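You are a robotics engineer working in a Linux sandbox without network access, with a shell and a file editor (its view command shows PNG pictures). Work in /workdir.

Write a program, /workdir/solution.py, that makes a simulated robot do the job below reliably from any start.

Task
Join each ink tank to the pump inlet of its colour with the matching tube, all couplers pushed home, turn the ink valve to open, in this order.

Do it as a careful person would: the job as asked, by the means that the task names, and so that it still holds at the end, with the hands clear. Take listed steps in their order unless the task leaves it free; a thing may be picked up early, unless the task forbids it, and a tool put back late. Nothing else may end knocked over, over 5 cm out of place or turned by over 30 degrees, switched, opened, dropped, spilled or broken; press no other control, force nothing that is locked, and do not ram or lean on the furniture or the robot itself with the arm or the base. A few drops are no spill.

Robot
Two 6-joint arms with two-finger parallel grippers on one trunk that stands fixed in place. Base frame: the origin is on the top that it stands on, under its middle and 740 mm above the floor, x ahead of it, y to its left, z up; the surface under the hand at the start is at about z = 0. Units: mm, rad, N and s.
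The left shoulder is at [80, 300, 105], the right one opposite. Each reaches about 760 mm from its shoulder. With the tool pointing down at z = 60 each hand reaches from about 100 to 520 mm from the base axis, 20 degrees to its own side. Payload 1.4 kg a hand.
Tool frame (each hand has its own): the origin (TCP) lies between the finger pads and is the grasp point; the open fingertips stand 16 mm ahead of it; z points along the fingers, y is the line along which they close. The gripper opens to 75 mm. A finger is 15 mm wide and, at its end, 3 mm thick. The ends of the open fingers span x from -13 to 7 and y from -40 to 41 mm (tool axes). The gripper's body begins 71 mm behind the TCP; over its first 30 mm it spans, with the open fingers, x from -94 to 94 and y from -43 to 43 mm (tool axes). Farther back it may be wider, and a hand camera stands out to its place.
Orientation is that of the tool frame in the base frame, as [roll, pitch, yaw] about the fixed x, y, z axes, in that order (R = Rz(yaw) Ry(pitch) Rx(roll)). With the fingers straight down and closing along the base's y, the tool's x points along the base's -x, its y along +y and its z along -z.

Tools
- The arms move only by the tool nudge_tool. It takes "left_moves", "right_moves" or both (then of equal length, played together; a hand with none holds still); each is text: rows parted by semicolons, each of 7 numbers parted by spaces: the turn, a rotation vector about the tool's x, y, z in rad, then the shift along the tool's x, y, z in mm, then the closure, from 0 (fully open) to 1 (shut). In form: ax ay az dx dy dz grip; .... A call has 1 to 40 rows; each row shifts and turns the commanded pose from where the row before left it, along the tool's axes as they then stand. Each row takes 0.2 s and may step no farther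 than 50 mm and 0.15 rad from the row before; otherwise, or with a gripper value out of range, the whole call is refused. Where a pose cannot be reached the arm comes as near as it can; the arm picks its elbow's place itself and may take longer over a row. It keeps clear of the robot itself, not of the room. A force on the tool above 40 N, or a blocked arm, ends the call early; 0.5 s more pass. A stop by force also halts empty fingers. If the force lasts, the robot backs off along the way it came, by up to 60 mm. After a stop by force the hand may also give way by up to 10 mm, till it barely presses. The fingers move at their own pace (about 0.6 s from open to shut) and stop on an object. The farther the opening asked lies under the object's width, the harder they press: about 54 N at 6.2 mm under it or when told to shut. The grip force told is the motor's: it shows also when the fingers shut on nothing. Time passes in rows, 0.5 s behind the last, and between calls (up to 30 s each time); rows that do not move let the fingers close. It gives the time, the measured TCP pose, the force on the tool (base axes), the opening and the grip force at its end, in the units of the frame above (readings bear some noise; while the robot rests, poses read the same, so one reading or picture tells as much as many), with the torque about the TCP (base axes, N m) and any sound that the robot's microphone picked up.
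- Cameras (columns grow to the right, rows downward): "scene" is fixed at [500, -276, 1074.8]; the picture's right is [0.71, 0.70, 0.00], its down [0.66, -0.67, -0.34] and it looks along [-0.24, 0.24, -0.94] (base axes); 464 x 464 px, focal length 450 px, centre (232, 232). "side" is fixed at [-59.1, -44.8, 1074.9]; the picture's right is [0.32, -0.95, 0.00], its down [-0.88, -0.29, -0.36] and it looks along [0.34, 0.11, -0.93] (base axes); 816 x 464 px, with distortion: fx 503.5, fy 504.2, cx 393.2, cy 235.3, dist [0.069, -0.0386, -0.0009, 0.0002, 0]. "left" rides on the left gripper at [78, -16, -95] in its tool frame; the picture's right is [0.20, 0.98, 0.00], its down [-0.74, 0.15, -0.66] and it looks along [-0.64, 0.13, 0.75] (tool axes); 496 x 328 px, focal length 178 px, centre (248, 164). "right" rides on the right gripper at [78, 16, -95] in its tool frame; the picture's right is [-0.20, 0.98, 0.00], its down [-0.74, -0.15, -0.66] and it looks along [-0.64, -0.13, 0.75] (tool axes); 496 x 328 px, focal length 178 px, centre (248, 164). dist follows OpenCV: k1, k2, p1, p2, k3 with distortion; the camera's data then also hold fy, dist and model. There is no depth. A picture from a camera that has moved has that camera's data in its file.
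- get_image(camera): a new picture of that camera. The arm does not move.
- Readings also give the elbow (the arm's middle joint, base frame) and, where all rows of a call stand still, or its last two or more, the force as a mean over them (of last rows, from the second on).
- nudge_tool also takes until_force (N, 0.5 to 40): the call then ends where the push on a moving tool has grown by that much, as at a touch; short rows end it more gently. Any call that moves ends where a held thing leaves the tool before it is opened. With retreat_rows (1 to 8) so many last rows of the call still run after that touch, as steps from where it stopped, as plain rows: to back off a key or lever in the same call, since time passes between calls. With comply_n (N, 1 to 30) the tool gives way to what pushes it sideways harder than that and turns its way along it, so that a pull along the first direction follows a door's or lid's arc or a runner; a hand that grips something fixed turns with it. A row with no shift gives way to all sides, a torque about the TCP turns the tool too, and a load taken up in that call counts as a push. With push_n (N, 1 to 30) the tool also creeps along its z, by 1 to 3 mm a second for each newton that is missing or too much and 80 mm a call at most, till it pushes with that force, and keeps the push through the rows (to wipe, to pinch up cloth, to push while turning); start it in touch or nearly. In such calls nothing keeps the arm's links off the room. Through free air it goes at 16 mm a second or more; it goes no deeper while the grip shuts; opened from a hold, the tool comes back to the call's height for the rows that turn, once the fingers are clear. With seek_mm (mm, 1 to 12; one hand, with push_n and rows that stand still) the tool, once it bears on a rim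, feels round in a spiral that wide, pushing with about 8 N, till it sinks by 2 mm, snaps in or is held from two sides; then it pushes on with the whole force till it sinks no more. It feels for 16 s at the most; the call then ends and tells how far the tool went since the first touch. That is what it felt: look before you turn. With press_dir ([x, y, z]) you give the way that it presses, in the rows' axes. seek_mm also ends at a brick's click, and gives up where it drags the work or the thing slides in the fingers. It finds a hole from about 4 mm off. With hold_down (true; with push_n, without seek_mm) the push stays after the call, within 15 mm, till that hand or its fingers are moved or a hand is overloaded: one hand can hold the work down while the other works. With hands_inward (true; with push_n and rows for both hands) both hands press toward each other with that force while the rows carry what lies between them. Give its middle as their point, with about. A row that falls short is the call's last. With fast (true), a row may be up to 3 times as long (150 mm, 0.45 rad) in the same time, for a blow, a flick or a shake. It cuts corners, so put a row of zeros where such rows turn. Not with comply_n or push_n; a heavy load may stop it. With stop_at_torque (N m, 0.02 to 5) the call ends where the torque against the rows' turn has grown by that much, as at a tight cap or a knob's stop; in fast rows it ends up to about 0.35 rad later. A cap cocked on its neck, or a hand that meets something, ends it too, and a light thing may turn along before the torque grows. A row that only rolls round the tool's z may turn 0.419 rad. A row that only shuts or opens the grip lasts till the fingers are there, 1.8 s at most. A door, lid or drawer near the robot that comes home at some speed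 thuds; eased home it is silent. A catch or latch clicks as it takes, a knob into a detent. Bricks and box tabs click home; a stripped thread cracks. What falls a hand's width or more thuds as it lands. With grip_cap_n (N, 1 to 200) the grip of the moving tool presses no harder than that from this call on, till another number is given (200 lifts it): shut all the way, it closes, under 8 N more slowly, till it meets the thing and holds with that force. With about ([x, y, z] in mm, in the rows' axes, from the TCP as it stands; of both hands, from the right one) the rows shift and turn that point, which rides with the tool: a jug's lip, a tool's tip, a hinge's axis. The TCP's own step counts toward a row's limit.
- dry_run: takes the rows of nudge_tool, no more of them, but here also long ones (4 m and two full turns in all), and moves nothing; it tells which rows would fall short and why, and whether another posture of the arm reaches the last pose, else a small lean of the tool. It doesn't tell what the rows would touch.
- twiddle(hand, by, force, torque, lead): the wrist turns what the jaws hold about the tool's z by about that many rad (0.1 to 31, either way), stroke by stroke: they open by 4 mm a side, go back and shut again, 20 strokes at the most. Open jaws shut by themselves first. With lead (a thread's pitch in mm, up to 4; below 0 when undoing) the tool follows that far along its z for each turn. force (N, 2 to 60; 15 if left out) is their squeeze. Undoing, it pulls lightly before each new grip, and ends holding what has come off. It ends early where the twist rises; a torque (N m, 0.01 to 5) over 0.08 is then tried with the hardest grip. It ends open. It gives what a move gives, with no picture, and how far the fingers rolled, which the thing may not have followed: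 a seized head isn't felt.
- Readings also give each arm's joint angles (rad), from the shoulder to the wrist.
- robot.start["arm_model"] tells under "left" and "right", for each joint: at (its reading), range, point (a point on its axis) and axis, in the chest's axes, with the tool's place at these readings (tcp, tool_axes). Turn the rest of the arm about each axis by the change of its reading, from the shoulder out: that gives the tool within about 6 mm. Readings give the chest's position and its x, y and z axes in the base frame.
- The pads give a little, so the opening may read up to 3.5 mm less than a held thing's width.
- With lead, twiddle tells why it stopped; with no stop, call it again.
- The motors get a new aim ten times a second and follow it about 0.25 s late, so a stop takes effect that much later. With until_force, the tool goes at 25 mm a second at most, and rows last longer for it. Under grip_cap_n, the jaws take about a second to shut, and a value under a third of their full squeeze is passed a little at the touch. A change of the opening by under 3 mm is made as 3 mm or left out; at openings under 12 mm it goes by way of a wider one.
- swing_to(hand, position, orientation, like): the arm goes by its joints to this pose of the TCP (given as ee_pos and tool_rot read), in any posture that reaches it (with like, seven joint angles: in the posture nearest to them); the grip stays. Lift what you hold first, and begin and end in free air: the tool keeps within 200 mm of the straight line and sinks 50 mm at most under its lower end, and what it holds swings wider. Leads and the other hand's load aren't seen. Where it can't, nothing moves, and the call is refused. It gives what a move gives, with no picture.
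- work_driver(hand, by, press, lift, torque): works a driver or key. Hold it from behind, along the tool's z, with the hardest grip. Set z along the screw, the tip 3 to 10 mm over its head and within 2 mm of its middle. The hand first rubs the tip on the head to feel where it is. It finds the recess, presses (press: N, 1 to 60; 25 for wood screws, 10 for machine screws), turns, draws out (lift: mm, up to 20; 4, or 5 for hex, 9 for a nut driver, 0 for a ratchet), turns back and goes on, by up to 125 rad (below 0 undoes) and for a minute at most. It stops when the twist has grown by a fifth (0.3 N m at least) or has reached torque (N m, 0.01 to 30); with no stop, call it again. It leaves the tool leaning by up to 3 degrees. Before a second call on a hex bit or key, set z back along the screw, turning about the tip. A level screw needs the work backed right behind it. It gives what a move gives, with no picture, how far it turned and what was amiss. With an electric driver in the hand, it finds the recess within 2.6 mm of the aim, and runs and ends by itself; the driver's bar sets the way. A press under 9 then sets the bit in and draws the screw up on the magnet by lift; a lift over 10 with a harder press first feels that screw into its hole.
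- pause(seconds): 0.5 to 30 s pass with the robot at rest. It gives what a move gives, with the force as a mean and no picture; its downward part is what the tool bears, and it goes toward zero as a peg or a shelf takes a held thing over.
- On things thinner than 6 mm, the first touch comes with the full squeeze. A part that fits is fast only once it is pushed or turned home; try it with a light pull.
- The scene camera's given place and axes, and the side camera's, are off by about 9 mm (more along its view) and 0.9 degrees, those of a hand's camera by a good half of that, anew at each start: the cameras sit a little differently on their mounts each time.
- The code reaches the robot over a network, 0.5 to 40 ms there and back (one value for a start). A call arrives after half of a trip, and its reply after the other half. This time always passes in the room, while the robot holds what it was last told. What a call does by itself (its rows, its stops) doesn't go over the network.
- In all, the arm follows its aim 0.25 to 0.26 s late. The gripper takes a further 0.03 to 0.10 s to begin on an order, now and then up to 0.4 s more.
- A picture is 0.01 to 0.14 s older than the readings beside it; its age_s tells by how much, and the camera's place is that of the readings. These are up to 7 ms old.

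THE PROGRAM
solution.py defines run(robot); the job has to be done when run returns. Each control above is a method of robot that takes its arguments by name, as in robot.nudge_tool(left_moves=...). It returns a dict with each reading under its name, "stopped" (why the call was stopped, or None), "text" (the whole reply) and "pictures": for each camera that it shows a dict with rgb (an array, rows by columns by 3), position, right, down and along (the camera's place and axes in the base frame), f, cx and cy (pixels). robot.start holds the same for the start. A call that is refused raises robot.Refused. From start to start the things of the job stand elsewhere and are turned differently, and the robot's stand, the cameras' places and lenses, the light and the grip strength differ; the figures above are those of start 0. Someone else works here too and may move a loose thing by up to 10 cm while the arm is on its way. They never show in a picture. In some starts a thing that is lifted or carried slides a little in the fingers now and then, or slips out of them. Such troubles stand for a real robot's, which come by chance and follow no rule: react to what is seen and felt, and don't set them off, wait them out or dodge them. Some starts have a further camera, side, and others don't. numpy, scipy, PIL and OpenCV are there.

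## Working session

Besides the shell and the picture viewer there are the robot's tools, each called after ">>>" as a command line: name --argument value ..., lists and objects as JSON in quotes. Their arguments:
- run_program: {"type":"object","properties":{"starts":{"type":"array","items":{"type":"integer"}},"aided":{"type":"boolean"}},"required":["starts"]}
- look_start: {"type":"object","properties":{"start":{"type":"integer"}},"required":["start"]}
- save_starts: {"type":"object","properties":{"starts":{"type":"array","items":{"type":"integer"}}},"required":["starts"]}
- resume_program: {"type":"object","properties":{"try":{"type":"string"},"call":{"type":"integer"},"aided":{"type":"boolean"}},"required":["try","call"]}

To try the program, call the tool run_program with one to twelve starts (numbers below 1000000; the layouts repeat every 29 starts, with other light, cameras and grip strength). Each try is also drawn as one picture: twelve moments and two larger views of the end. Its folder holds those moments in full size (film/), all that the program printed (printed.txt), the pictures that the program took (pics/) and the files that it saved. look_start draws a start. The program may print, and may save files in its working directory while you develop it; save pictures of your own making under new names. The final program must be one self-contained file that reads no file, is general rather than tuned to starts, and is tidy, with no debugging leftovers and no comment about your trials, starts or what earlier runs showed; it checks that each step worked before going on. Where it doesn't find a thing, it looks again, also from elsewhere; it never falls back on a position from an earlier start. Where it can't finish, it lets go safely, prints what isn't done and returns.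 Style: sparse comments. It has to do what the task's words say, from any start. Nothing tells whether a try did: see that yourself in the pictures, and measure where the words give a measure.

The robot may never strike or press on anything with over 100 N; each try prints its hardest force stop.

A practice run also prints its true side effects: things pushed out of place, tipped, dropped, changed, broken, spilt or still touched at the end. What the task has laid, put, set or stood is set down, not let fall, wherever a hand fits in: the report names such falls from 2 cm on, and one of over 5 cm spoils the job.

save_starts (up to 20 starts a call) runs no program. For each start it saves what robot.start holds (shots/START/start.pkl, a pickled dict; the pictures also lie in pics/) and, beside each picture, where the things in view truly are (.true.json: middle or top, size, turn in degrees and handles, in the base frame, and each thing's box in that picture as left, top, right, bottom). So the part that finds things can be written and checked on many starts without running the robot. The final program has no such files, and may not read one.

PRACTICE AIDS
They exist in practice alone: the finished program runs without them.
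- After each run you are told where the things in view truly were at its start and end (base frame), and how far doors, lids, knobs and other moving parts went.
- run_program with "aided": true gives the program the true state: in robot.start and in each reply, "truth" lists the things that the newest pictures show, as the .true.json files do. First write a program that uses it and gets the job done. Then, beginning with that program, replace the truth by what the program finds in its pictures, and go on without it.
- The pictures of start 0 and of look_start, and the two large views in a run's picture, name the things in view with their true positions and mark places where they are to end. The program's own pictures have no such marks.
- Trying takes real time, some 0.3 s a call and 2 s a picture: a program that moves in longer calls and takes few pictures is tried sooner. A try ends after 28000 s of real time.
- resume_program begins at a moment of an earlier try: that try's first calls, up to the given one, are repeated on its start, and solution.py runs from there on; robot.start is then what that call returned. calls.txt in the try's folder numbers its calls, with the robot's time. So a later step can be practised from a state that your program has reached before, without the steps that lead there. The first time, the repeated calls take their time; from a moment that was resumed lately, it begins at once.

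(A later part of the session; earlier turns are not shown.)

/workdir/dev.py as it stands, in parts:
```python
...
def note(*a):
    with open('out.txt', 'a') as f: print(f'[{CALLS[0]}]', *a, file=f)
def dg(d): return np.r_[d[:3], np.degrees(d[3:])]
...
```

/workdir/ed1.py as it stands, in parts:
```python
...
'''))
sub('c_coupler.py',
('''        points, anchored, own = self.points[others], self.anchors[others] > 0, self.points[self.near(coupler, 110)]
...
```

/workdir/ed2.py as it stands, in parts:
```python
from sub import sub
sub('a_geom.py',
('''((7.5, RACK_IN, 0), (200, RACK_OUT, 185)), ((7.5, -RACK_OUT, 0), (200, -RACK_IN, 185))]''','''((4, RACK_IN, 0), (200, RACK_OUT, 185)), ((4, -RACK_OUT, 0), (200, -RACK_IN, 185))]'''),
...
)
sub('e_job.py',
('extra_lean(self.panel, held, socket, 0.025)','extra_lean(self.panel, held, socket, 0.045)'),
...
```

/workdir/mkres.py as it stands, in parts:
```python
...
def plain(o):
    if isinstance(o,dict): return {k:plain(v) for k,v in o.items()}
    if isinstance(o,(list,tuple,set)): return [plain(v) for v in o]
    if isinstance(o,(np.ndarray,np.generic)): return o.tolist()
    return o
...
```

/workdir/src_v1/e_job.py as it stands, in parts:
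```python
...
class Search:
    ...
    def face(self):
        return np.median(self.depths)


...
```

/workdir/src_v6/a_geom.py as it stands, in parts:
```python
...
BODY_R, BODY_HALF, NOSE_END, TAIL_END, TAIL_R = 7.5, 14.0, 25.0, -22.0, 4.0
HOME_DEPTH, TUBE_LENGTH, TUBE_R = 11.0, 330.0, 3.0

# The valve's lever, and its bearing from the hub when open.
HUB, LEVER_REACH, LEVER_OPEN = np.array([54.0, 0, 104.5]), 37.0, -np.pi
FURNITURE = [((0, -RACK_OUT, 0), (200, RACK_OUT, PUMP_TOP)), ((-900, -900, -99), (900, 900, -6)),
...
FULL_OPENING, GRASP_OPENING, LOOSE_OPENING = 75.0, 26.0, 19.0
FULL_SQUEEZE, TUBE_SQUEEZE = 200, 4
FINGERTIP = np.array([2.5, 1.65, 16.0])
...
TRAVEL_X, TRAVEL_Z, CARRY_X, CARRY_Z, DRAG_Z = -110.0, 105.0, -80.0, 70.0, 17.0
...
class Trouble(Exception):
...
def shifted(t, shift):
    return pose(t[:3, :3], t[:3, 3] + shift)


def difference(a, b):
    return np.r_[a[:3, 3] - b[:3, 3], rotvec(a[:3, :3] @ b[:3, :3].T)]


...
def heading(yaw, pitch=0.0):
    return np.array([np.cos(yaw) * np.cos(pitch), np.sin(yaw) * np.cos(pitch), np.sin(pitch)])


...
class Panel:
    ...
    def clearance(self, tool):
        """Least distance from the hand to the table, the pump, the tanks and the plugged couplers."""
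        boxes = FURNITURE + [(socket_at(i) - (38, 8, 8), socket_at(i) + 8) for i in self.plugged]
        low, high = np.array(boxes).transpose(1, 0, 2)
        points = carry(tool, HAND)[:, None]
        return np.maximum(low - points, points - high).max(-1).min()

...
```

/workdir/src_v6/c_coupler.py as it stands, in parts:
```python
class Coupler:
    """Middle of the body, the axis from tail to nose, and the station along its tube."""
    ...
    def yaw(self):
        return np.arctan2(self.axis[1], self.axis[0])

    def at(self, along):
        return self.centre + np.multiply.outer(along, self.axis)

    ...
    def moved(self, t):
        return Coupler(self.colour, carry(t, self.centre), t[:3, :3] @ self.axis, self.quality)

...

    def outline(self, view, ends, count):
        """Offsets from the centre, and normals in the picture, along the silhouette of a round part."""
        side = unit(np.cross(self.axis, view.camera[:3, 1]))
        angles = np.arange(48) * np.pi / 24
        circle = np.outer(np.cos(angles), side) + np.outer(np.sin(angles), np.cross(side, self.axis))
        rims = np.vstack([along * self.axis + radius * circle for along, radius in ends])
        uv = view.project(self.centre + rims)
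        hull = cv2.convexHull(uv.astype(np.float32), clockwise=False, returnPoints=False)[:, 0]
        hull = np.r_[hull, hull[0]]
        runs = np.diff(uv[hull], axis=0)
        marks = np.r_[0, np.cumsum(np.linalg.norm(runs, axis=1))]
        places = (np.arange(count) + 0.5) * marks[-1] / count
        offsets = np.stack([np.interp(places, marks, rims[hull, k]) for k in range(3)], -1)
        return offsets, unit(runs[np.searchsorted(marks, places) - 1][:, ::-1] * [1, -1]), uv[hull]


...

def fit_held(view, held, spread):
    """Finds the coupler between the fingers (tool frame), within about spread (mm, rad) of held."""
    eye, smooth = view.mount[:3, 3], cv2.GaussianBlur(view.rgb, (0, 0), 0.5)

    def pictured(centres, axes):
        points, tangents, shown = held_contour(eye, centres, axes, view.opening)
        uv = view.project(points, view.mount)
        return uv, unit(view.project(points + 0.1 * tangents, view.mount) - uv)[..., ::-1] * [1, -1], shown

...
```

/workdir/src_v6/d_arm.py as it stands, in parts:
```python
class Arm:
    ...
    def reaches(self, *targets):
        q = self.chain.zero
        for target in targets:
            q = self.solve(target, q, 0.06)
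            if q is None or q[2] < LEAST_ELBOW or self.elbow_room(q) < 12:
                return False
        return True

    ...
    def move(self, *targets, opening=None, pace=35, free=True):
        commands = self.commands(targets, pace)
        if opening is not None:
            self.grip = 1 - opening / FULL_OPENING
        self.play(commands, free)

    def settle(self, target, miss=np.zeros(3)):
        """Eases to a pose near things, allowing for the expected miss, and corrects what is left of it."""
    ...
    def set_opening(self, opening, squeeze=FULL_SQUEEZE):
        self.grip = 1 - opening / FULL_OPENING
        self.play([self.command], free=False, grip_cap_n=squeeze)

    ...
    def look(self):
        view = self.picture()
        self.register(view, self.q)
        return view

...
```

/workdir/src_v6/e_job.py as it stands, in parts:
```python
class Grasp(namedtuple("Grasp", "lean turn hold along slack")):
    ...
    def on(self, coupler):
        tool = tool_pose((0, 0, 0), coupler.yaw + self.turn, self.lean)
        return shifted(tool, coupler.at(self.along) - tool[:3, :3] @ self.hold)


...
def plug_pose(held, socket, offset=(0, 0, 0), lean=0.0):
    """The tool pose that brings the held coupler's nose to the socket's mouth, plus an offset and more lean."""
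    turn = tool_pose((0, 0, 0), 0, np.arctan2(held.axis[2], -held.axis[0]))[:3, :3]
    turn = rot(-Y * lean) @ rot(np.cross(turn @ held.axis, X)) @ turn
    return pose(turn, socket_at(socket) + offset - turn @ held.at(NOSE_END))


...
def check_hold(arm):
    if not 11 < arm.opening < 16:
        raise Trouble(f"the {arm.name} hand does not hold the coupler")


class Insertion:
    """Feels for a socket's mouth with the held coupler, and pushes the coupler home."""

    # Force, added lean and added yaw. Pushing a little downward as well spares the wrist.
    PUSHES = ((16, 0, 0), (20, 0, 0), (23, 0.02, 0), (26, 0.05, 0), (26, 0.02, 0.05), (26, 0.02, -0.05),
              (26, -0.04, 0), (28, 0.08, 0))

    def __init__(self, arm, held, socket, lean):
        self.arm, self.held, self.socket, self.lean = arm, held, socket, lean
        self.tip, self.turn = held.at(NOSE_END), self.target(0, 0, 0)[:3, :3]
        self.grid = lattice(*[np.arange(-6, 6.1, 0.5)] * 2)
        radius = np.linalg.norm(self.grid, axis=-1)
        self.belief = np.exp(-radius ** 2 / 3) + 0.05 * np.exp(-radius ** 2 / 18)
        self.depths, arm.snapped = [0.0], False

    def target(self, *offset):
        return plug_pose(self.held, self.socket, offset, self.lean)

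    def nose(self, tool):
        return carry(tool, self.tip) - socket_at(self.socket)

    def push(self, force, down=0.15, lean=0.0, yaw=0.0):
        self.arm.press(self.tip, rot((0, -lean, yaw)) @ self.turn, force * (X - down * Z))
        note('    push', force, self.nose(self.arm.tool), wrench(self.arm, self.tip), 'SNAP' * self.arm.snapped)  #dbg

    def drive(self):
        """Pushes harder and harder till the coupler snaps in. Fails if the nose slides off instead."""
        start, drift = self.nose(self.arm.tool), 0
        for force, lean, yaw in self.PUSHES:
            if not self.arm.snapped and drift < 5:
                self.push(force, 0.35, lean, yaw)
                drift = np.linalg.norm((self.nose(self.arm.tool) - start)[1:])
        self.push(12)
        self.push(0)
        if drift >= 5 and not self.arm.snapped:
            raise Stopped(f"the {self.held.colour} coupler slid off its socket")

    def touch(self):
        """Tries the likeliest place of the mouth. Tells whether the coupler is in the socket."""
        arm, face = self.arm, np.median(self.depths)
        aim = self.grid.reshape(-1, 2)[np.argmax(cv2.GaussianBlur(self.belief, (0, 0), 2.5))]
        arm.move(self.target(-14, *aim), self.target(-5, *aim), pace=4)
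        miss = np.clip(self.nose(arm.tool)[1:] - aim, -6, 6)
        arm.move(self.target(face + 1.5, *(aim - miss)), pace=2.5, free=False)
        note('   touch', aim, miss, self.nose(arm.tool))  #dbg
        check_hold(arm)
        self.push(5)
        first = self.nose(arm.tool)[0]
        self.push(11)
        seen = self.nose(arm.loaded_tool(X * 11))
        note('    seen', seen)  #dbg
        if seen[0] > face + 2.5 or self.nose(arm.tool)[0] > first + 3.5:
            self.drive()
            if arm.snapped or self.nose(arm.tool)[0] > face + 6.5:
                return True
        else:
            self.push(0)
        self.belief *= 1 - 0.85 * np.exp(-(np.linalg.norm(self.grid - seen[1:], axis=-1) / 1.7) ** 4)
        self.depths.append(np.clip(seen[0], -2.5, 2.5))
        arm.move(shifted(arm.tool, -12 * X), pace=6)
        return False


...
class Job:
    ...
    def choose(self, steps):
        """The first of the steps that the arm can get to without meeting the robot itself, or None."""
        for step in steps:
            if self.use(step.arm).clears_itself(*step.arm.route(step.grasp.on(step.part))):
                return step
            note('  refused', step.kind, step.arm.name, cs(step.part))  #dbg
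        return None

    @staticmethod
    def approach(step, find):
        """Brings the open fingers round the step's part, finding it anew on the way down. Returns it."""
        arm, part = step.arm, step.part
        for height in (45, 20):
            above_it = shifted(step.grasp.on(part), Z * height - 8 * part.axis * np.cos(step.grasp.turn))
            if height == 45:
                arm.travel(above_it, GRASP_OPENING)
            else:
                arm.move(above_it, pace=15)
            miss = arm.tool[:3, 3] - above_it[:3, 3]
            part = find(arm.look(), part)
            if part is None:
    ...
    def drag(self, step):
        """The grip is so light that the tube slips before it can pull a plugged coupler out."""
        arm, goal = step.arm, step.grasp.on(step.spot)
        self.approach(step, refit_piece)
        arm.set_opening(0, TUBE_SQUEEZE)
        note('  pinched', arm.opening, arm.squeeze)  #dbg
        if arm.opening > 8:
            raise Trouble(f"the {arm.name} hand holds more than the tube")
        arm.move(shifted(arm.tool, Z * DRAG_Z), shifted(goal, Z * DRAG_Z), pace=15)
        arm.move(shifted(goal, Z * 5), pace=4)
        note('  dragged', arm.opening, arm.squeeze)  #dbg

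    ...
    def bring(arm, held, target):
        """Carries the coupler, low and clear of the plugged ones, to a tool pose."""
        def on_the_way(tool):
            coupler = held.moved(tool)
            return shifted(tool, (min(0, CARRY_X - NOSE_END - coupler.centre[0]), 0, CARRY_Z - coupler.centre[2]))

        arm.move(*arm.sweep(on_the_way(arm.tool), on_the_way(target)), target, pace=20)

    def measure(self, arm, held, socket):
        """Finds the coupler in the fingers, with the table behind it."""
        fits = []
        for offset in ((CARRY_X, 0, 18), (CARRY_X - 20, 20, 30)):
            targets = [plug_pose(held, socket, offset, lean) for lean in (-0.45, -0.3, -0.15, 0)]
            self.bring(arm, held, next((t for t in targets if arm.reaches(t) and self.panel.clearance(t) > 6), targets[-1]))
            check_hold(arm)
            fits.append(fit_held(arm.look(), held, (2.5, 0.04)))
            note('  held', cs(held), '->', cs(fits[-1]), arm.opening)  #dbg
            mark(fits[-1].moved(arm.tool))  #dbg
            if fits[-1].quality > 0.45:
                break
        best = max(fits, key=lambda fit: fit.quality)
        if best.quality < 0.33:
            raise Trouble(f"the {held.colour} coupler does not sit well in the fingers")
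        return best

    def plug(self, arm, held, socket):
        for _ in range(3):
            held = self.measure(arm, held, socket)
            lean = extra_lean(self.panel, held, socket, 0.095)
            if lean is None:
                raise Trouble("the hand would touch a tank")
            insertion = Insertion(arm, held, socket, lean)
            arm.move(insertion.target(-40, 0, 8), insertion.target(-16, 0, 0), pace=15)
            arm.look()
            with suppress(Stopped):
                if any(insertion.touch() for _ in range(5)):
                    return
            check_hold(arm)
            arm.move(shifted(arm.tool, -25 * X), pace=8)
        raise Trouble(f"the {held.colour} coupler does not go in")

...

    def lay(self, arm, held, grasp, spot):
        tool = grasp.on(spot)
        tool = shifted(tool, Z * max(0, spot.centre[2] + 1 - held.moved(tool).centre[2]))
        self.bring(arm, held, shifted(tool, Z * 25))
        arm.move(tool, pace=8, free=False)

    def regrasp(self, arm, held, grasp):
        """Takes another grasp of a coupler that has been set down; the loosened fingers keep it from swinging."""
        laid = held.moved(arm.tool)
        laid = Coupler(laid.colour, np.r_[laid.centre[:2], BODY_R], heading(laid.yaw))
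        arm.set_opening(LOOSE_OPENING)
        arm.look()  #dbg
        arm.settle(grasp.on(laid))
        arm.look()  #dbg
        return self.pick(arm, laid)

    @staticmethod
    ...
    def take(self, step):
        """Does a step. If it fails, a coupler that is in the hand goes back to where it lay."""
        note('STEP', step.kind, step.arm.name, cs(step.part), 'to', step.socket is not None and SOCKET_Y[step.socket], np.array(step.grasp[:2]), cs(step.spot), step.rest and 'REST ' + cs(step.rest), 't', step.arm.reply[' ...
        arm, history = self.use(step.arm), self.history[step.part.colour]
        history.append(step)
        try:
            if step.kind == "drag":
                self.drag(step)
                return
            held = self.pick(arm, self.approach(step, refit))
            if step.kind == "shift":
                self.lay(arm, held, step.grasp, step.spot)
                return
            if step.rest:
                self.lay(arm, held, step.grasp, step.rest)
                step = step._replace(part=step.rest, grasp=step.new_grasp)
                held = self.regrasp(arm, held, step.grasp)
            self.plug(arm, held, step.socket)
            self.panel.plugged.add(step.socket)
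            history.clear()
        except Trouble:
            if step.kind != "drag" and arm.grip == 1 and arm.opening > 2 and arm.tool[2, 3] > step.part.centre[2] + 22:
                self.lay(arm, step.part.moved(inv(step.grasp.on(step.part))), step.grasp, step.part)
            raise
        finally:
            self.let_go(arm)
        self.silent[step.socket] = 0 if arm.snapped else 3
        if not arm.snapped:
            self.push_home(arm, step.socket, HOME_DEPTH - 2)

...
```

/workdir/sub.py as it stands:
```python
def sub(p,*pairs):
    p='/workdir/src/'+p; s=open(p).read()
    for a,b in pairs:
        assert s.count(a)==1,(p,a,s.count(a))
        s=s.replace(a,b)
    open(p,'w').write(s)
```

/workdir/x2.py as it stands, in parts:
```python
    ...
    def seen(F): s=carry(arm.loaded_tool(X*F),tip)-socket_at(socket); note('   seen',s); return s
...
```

```bash
cd /workdir; cat > ed3.py <<'EOF'
from sub import sub
sub('e_job.py',
('''        self.depths, arm.snapped = [0.0], False
''','''        self.depths, arm.snapped = [], False
'''),
('''        radius = np.linalg.norm(self.grid, axis=-1)
''','''        radius = np.linalg.norm(self.grid, axis=-1)
'''),
('''            if not self.arm.snapped and drift < 5:
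                self.push(force, 0.35, lean, yaw)
''','''            if not self.arm.snapped and drift < 7.5:
                self.push(force, down, lean, yaw)
'''),
('for force, lean, yaw in self.PUSHES:','for force, down, lean, yaw in self.PUSHES:'),
('if drift >= 5 and not','if drift >= 7.5 and not'),
('''    # Force, added lean and added yaw. Pushing a little downward as well spares the wrist.
    PUSHES = ((16, 0, 0), (20, 0, 0), (23, 0.02, 0), (26, 0.05, 0), (26, 0.02, 0.05), (26, 0.02, -0.05),
              (26, -0.04, 0), (28, 0.08, 0))
''','''    # Force, its downward share (which spares the wrist), added lean and added yaw.
    PUSHES = ((16, 0.35, 0, 0), (20, 0.35, 0, 0), (23, 0.35, 0.02, 0), (23, 0.15, 0, 0), (26, 0.35, 0.05, 0),
              (26, 0.3, 0.02, 0.05), (26, 0.3, 0.02, -0.05), (26, 0.3, -0.04, 0), (28, 0.35, 0.08, 0))
'''),
('''        arm, face = self.arm, np.median(self.depths)
        aim = self.grid.reshape(-1, 2)[np.argmax(cv2.GaussianBlur(self.belief, (0, 0), 2.5))]
        arm.move(self.target(-14, *aim), self.target(-5, *aim), pace=4)
        miss = np.clip(self.nose(arm.tool)[1:] - aim, -6, 6)
        arm.move(self.target(face + 1.5, *(aim - miss)), pace=2.5, free=False)
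''','''        arm, face = self.arm, np.median(self.depths or [1.5])
        # The nose rides up a little as the push begins.
        aim = self.grid.reshape(-1, 2)[np.argmax(cv2.GaussianBlur(self.belief, (0, 0), 2.5))] - (0, 0.5)
        arm.move(self.target(face - 15.5, *aim), self.target(face - 6.5, *aim), pace=4)
        miss = np.clip(self.nose(arm.tool)[1:] - aim, -6, 6)
        arm.move(self.target(face, *(aim - miss)), pace=2.5, free=False)
'''),
('''        first = self.nose(arm.tool)[0]
        self.push(11)
''','''        first = self.nose(arm.tool)[0]
        if first > face + 7.5:
            self.push(0)
            raise Trouble(f"the {self.held.colour} coupler has turned in the fingers")
        self.push(11)
'''),
('''        if seen[0] > face + 2.5 or self.nose(arm.tool)[0] > first + 3.5:
            self.drive()
            if arm.snapped or self.nose(arm.tool)[0] > face + 6.5:
''','''        if self.nose(arm.tool)[0] > first + 2.8 or seen[0] > face + 4.5:
            self.drive()
            if arm.snapped or self.nose(arm.tool)[0] > face + 4.5:
'''),
('self.depths.append(np.clip(seen[0], -2.5, 2.5))','self.depths.append(np.clip(seen[0], -10, 4))'),
('''    @staticmethod
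    def pick(arm, coupler):
        """Takes up the coupler that lies between the fingers. Returns it in the tool frame."""
        arm.set_opening(0)
''','''    def pick(self, arm, coupler, grasp):
        """Takes up the coupler that lies between the fingers. Returns it in the tool frame.

        A bent tube can tip it up; so on a second try a light grip first slides down its sides and presses it flat.
        """
        if any(step.kind == "plug" for step in self.history[coupler.colour][:-1]):
            coupler = coupler.laid()
            arm.move(shifted(grasp.on(coupler), Z * 4), pace=4)
            arm.set_opening(0, LIGHT_SQUEEZE)
            note('  light', arm.opening, arm.squeeze, dg(difference(arm.tool, grasp.on(coupler))))  #dbg
            arm.look()  #dbg
            arm.move(shifted(grasp.on(coupler), -Z), pace=2, free=False)
            note('  flat', arm.opening, arm.squeeze, dg(difference(arm.tool, grasp.on(coupler))))  #dbg
            arm.look()  #dbg
        arm.set_opening(0)
'''),
('''        arm.set_opening(0, TUBE_SQUEEZE)
        note('  pinched', arm.opening, arm.squeeze)  #dbg
''','''        arm.set_opening(0, LIGHT_SQUEEZE)
        note('  pinched', arm.opening, arm.squeeze)  #dbg
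        if arm.opening > 8:
            # The fingertips may be rubbing on the table.
            arm.set_opening(0, 4 * LIGHT_SQUEEZE)
            note('  pinched', arm.opening, arm.squeeze)  #dbg
            arm.set_opening(0, LIGHT_SQUEEZE)
            note('  pinched', arm.opening, arm.squeeze)  #dbg
'''),
('''        """Finds the coupler in the fingers, with the table behind it."""
        fits = []
        for offset in ((CARRY_X, 0, 18), (CARRY_X - 20, 20, 30)):
            targets = [plug_pose(held, socket, offset, lean) for lean in (-0.45, -0.3, -0.15, 0)]
            self.bring(arm, held, next((t for t in targets if arm.reaches(t) and self.panel.clearance(t) > 6), targets[-1]))
            check_hold(arm)
            fits.append(fit_held(arm.look(), held, (2.5, 0.04)))
''','''        """Finds the coupler in the fingers against the table, else against the dark face. None if it is not plain."""
        fits = []
        for offset, leans in (((CARRY_X, 0, 18), (-0.45, -0.3, -0.15)), ((-45, 0, 6), ())):
            targets = (plug_pose(held, socket, offset, lean) for lean in leans)
            clear = (target for target in targets if arm.reaches(target) and self.panel.clearance(target) > 6)
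            self.bring(arm, held, next(clear, plug_pose(held, socket, offset)))
            check_hold(arm)
            fits.append(fit_held(arm.look(), held))
'''),
('''            if fits[-1].quality > 0.45:
                break
        best = max(fits, key=lambda fit: fit.quality)
        if best.quality < 0.33:
            raise Trouble(f"the {held.colour} coupler does not sit well in the fingers")
        return best
''','''            if fits[-1].quality > 0.5:
                break
        best = max(fits, key=lambda fit: fit.quality)
        return best if best.quality > 0.42 else None
'''),
('''        for _ in range(3):
            held = self.measure(arm, held, socket)
            lean = extra_lean''','''        for again in (False, True):
            found = self.measure(arm, held, socket)
            if again and not found:
                break
            held = found or held
            lean = extra_lean'''),
('''                if any(insertion.touch() for _ in range(5)):
                    return
''','''                if any(insertion.touch() for _ in range(8)):
                    return
                break
'''),
('''    def lay(self, arm, held, grasp, spot):
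        tool = grasp.on(spot)
        tool = shifted(tool, Z * max(0, spot.centre[2] + 1 - held.moved(tool).centre[2]))
        self.bring(arm, held, shifted(tool, Z * 25))
        arm.move(tool, pace=8, free=False)
''','''    def lay(self, arm, held, grasp, spot, gap):
        """Lowers the held coupler to a gap above the spot. If it has turned in the fingers, that saves it a kink."""
        tool = grasp.on(spot)
        tool = shifted(tool, Z * max(0, spot.centre[2] + gap - held.moved(tool).centre[2]))
        self.bring(arm, held, shifted(tool, Z * 25))
        arm.move(tool, pace=8, free=False)
'''),
('''        laid = held.moved(arm.tool)
        laid = Coupler(laid.colour, np.r_[laid.centre[:2], BODY_R], heading(laid.yaw))
        arm.set_opening(LOOSE_OPENING)
        arm.look()  #dbg
        arm.settle(grasp.on(laid))
        arm.look()  #dbg
        return self.pick(arm, laid)
''','''        laid = held.moved(arm.tool).laid(REST_CREEP)
        arm.set_opening(LOOSE_OPENING)
        arm.settle(grasp.on(laid))
        arm.look()  #dbg
        return self.pick(arm, laid, grasp)
'''),
('held = self.pick(arm, self.approach(step, refit))','held = self.pick(arm, self.approach(step, refit), step.grasp)'),
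('self.lay(arm, held, step.grasp, step.spot)','self.lay(arm, held, step.grasp, step.spot, 4)'),
('self.lay(arm, held, step.grasp, step.rest)','self.lay(arm, held, step.grasp, step.rest, 1)'),
('step.grasp, step.part)\n            raise','step.grasp, step.part, 11)\n            raise'),
)
sub('a_geom.py',('FULL_SQUEEZE, TUBE_SQUEEZE = 200, 4','FULL_SQUEEZE, LIGHT_SQUEEZE = 200, 4'),
('HOME_DEPTH, TUBE_LENGTH, TUBE_R = 11.0, 330.0, 3.0\n','HOME_DEPTH, TUBE_LENGTH, TUBE_R = 11.0, 330.0, 3.0\n# How far the tube pushes a coupler on when it is let go.\nREST_CREEP = 1.5\n'))
sub('c_coupler.py',('''    def outline(self, view, ends, count):''','''    def laid(self, along=0.0):
        """The same coupler flat on the table, moved along its axis."""
        return Coupler(self.colour, np.r_[self.at(along)[:2], BODY_R], heading(self.yaw))

    def outline(self, view, ends, count):'''),
('def fit_held(view, held, spread):','def fit_held(view, held, spread=(2.5, 0.02)):'))
EOF
python3 ed3.py; ./build.sh; ls ex*.py x*.py; cat ex5.py | head -40; sed -n 565,575p runs/030_start4/calls.txt | cut -c1-150
```

```text
2061 solution.py
ex1.py
ex2.py
ex3.py
ex4.py
ex5.py
exlib.py
x1.py
x2.py
x3.py
x4.py
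x5.py
def run(robot):
  try: run2(robot)
  finally: dump()
def run2(robot):
    pickle.dump(robot.start['truth'],open('truth.pkl','wb'))
    arms=[Arm(robot,n) for n in SIDES]; views=[]
    for a in arms[::-1]:
        m0=a.mount.copy(); vs=a.calibrate(); views+=vs
        out(a.name,len(vs),'mount',(a.mount-m0)[:3,3],'model',np.degrees(a.model[:6]),a.model[6:8],np.degrees(a.model[8]).round(2),a.model[9:12],np.degrees(a.model[12:]))
        for v in vs: keep(a,v,'survey')
        a.move(tool_pose((-100,a.side*30,170),0,.5),tool_pose((10,a.side*30,190),0,.45)); keep(a,a.look(),'valve')
        a.move(tool_pose((-120,a.side*100,170),0,.5),tool_pose(carry(inv(a.panel(a.model)),(260,a.side*430,150)),0,.2))
    out(read_colours(views))
    T=inv(a.chain.forward(a.command))@tool_pose((165,200,30),0,.73)
    r=robot.dry_run(left_moves=' '.join(map(str,[*rotvec(T[:3,:3]),*T[:3,3],0]))); out({k:v for k,v in r.items() if k!='truth'})
565 748.3 s get_image
566 753.2 s nudge_tool
567 754.6 s nudge_tool
568 755.3 s nudge_tool
569 757.0 s nudge_tool
570 761.2 s nudge_tool
571 763.7 s nudge_tool
572 763.8 s get_image
573 765.6 s nudge_tool
574 765.6 s get_image
575 767.5 s nudge_tool
```

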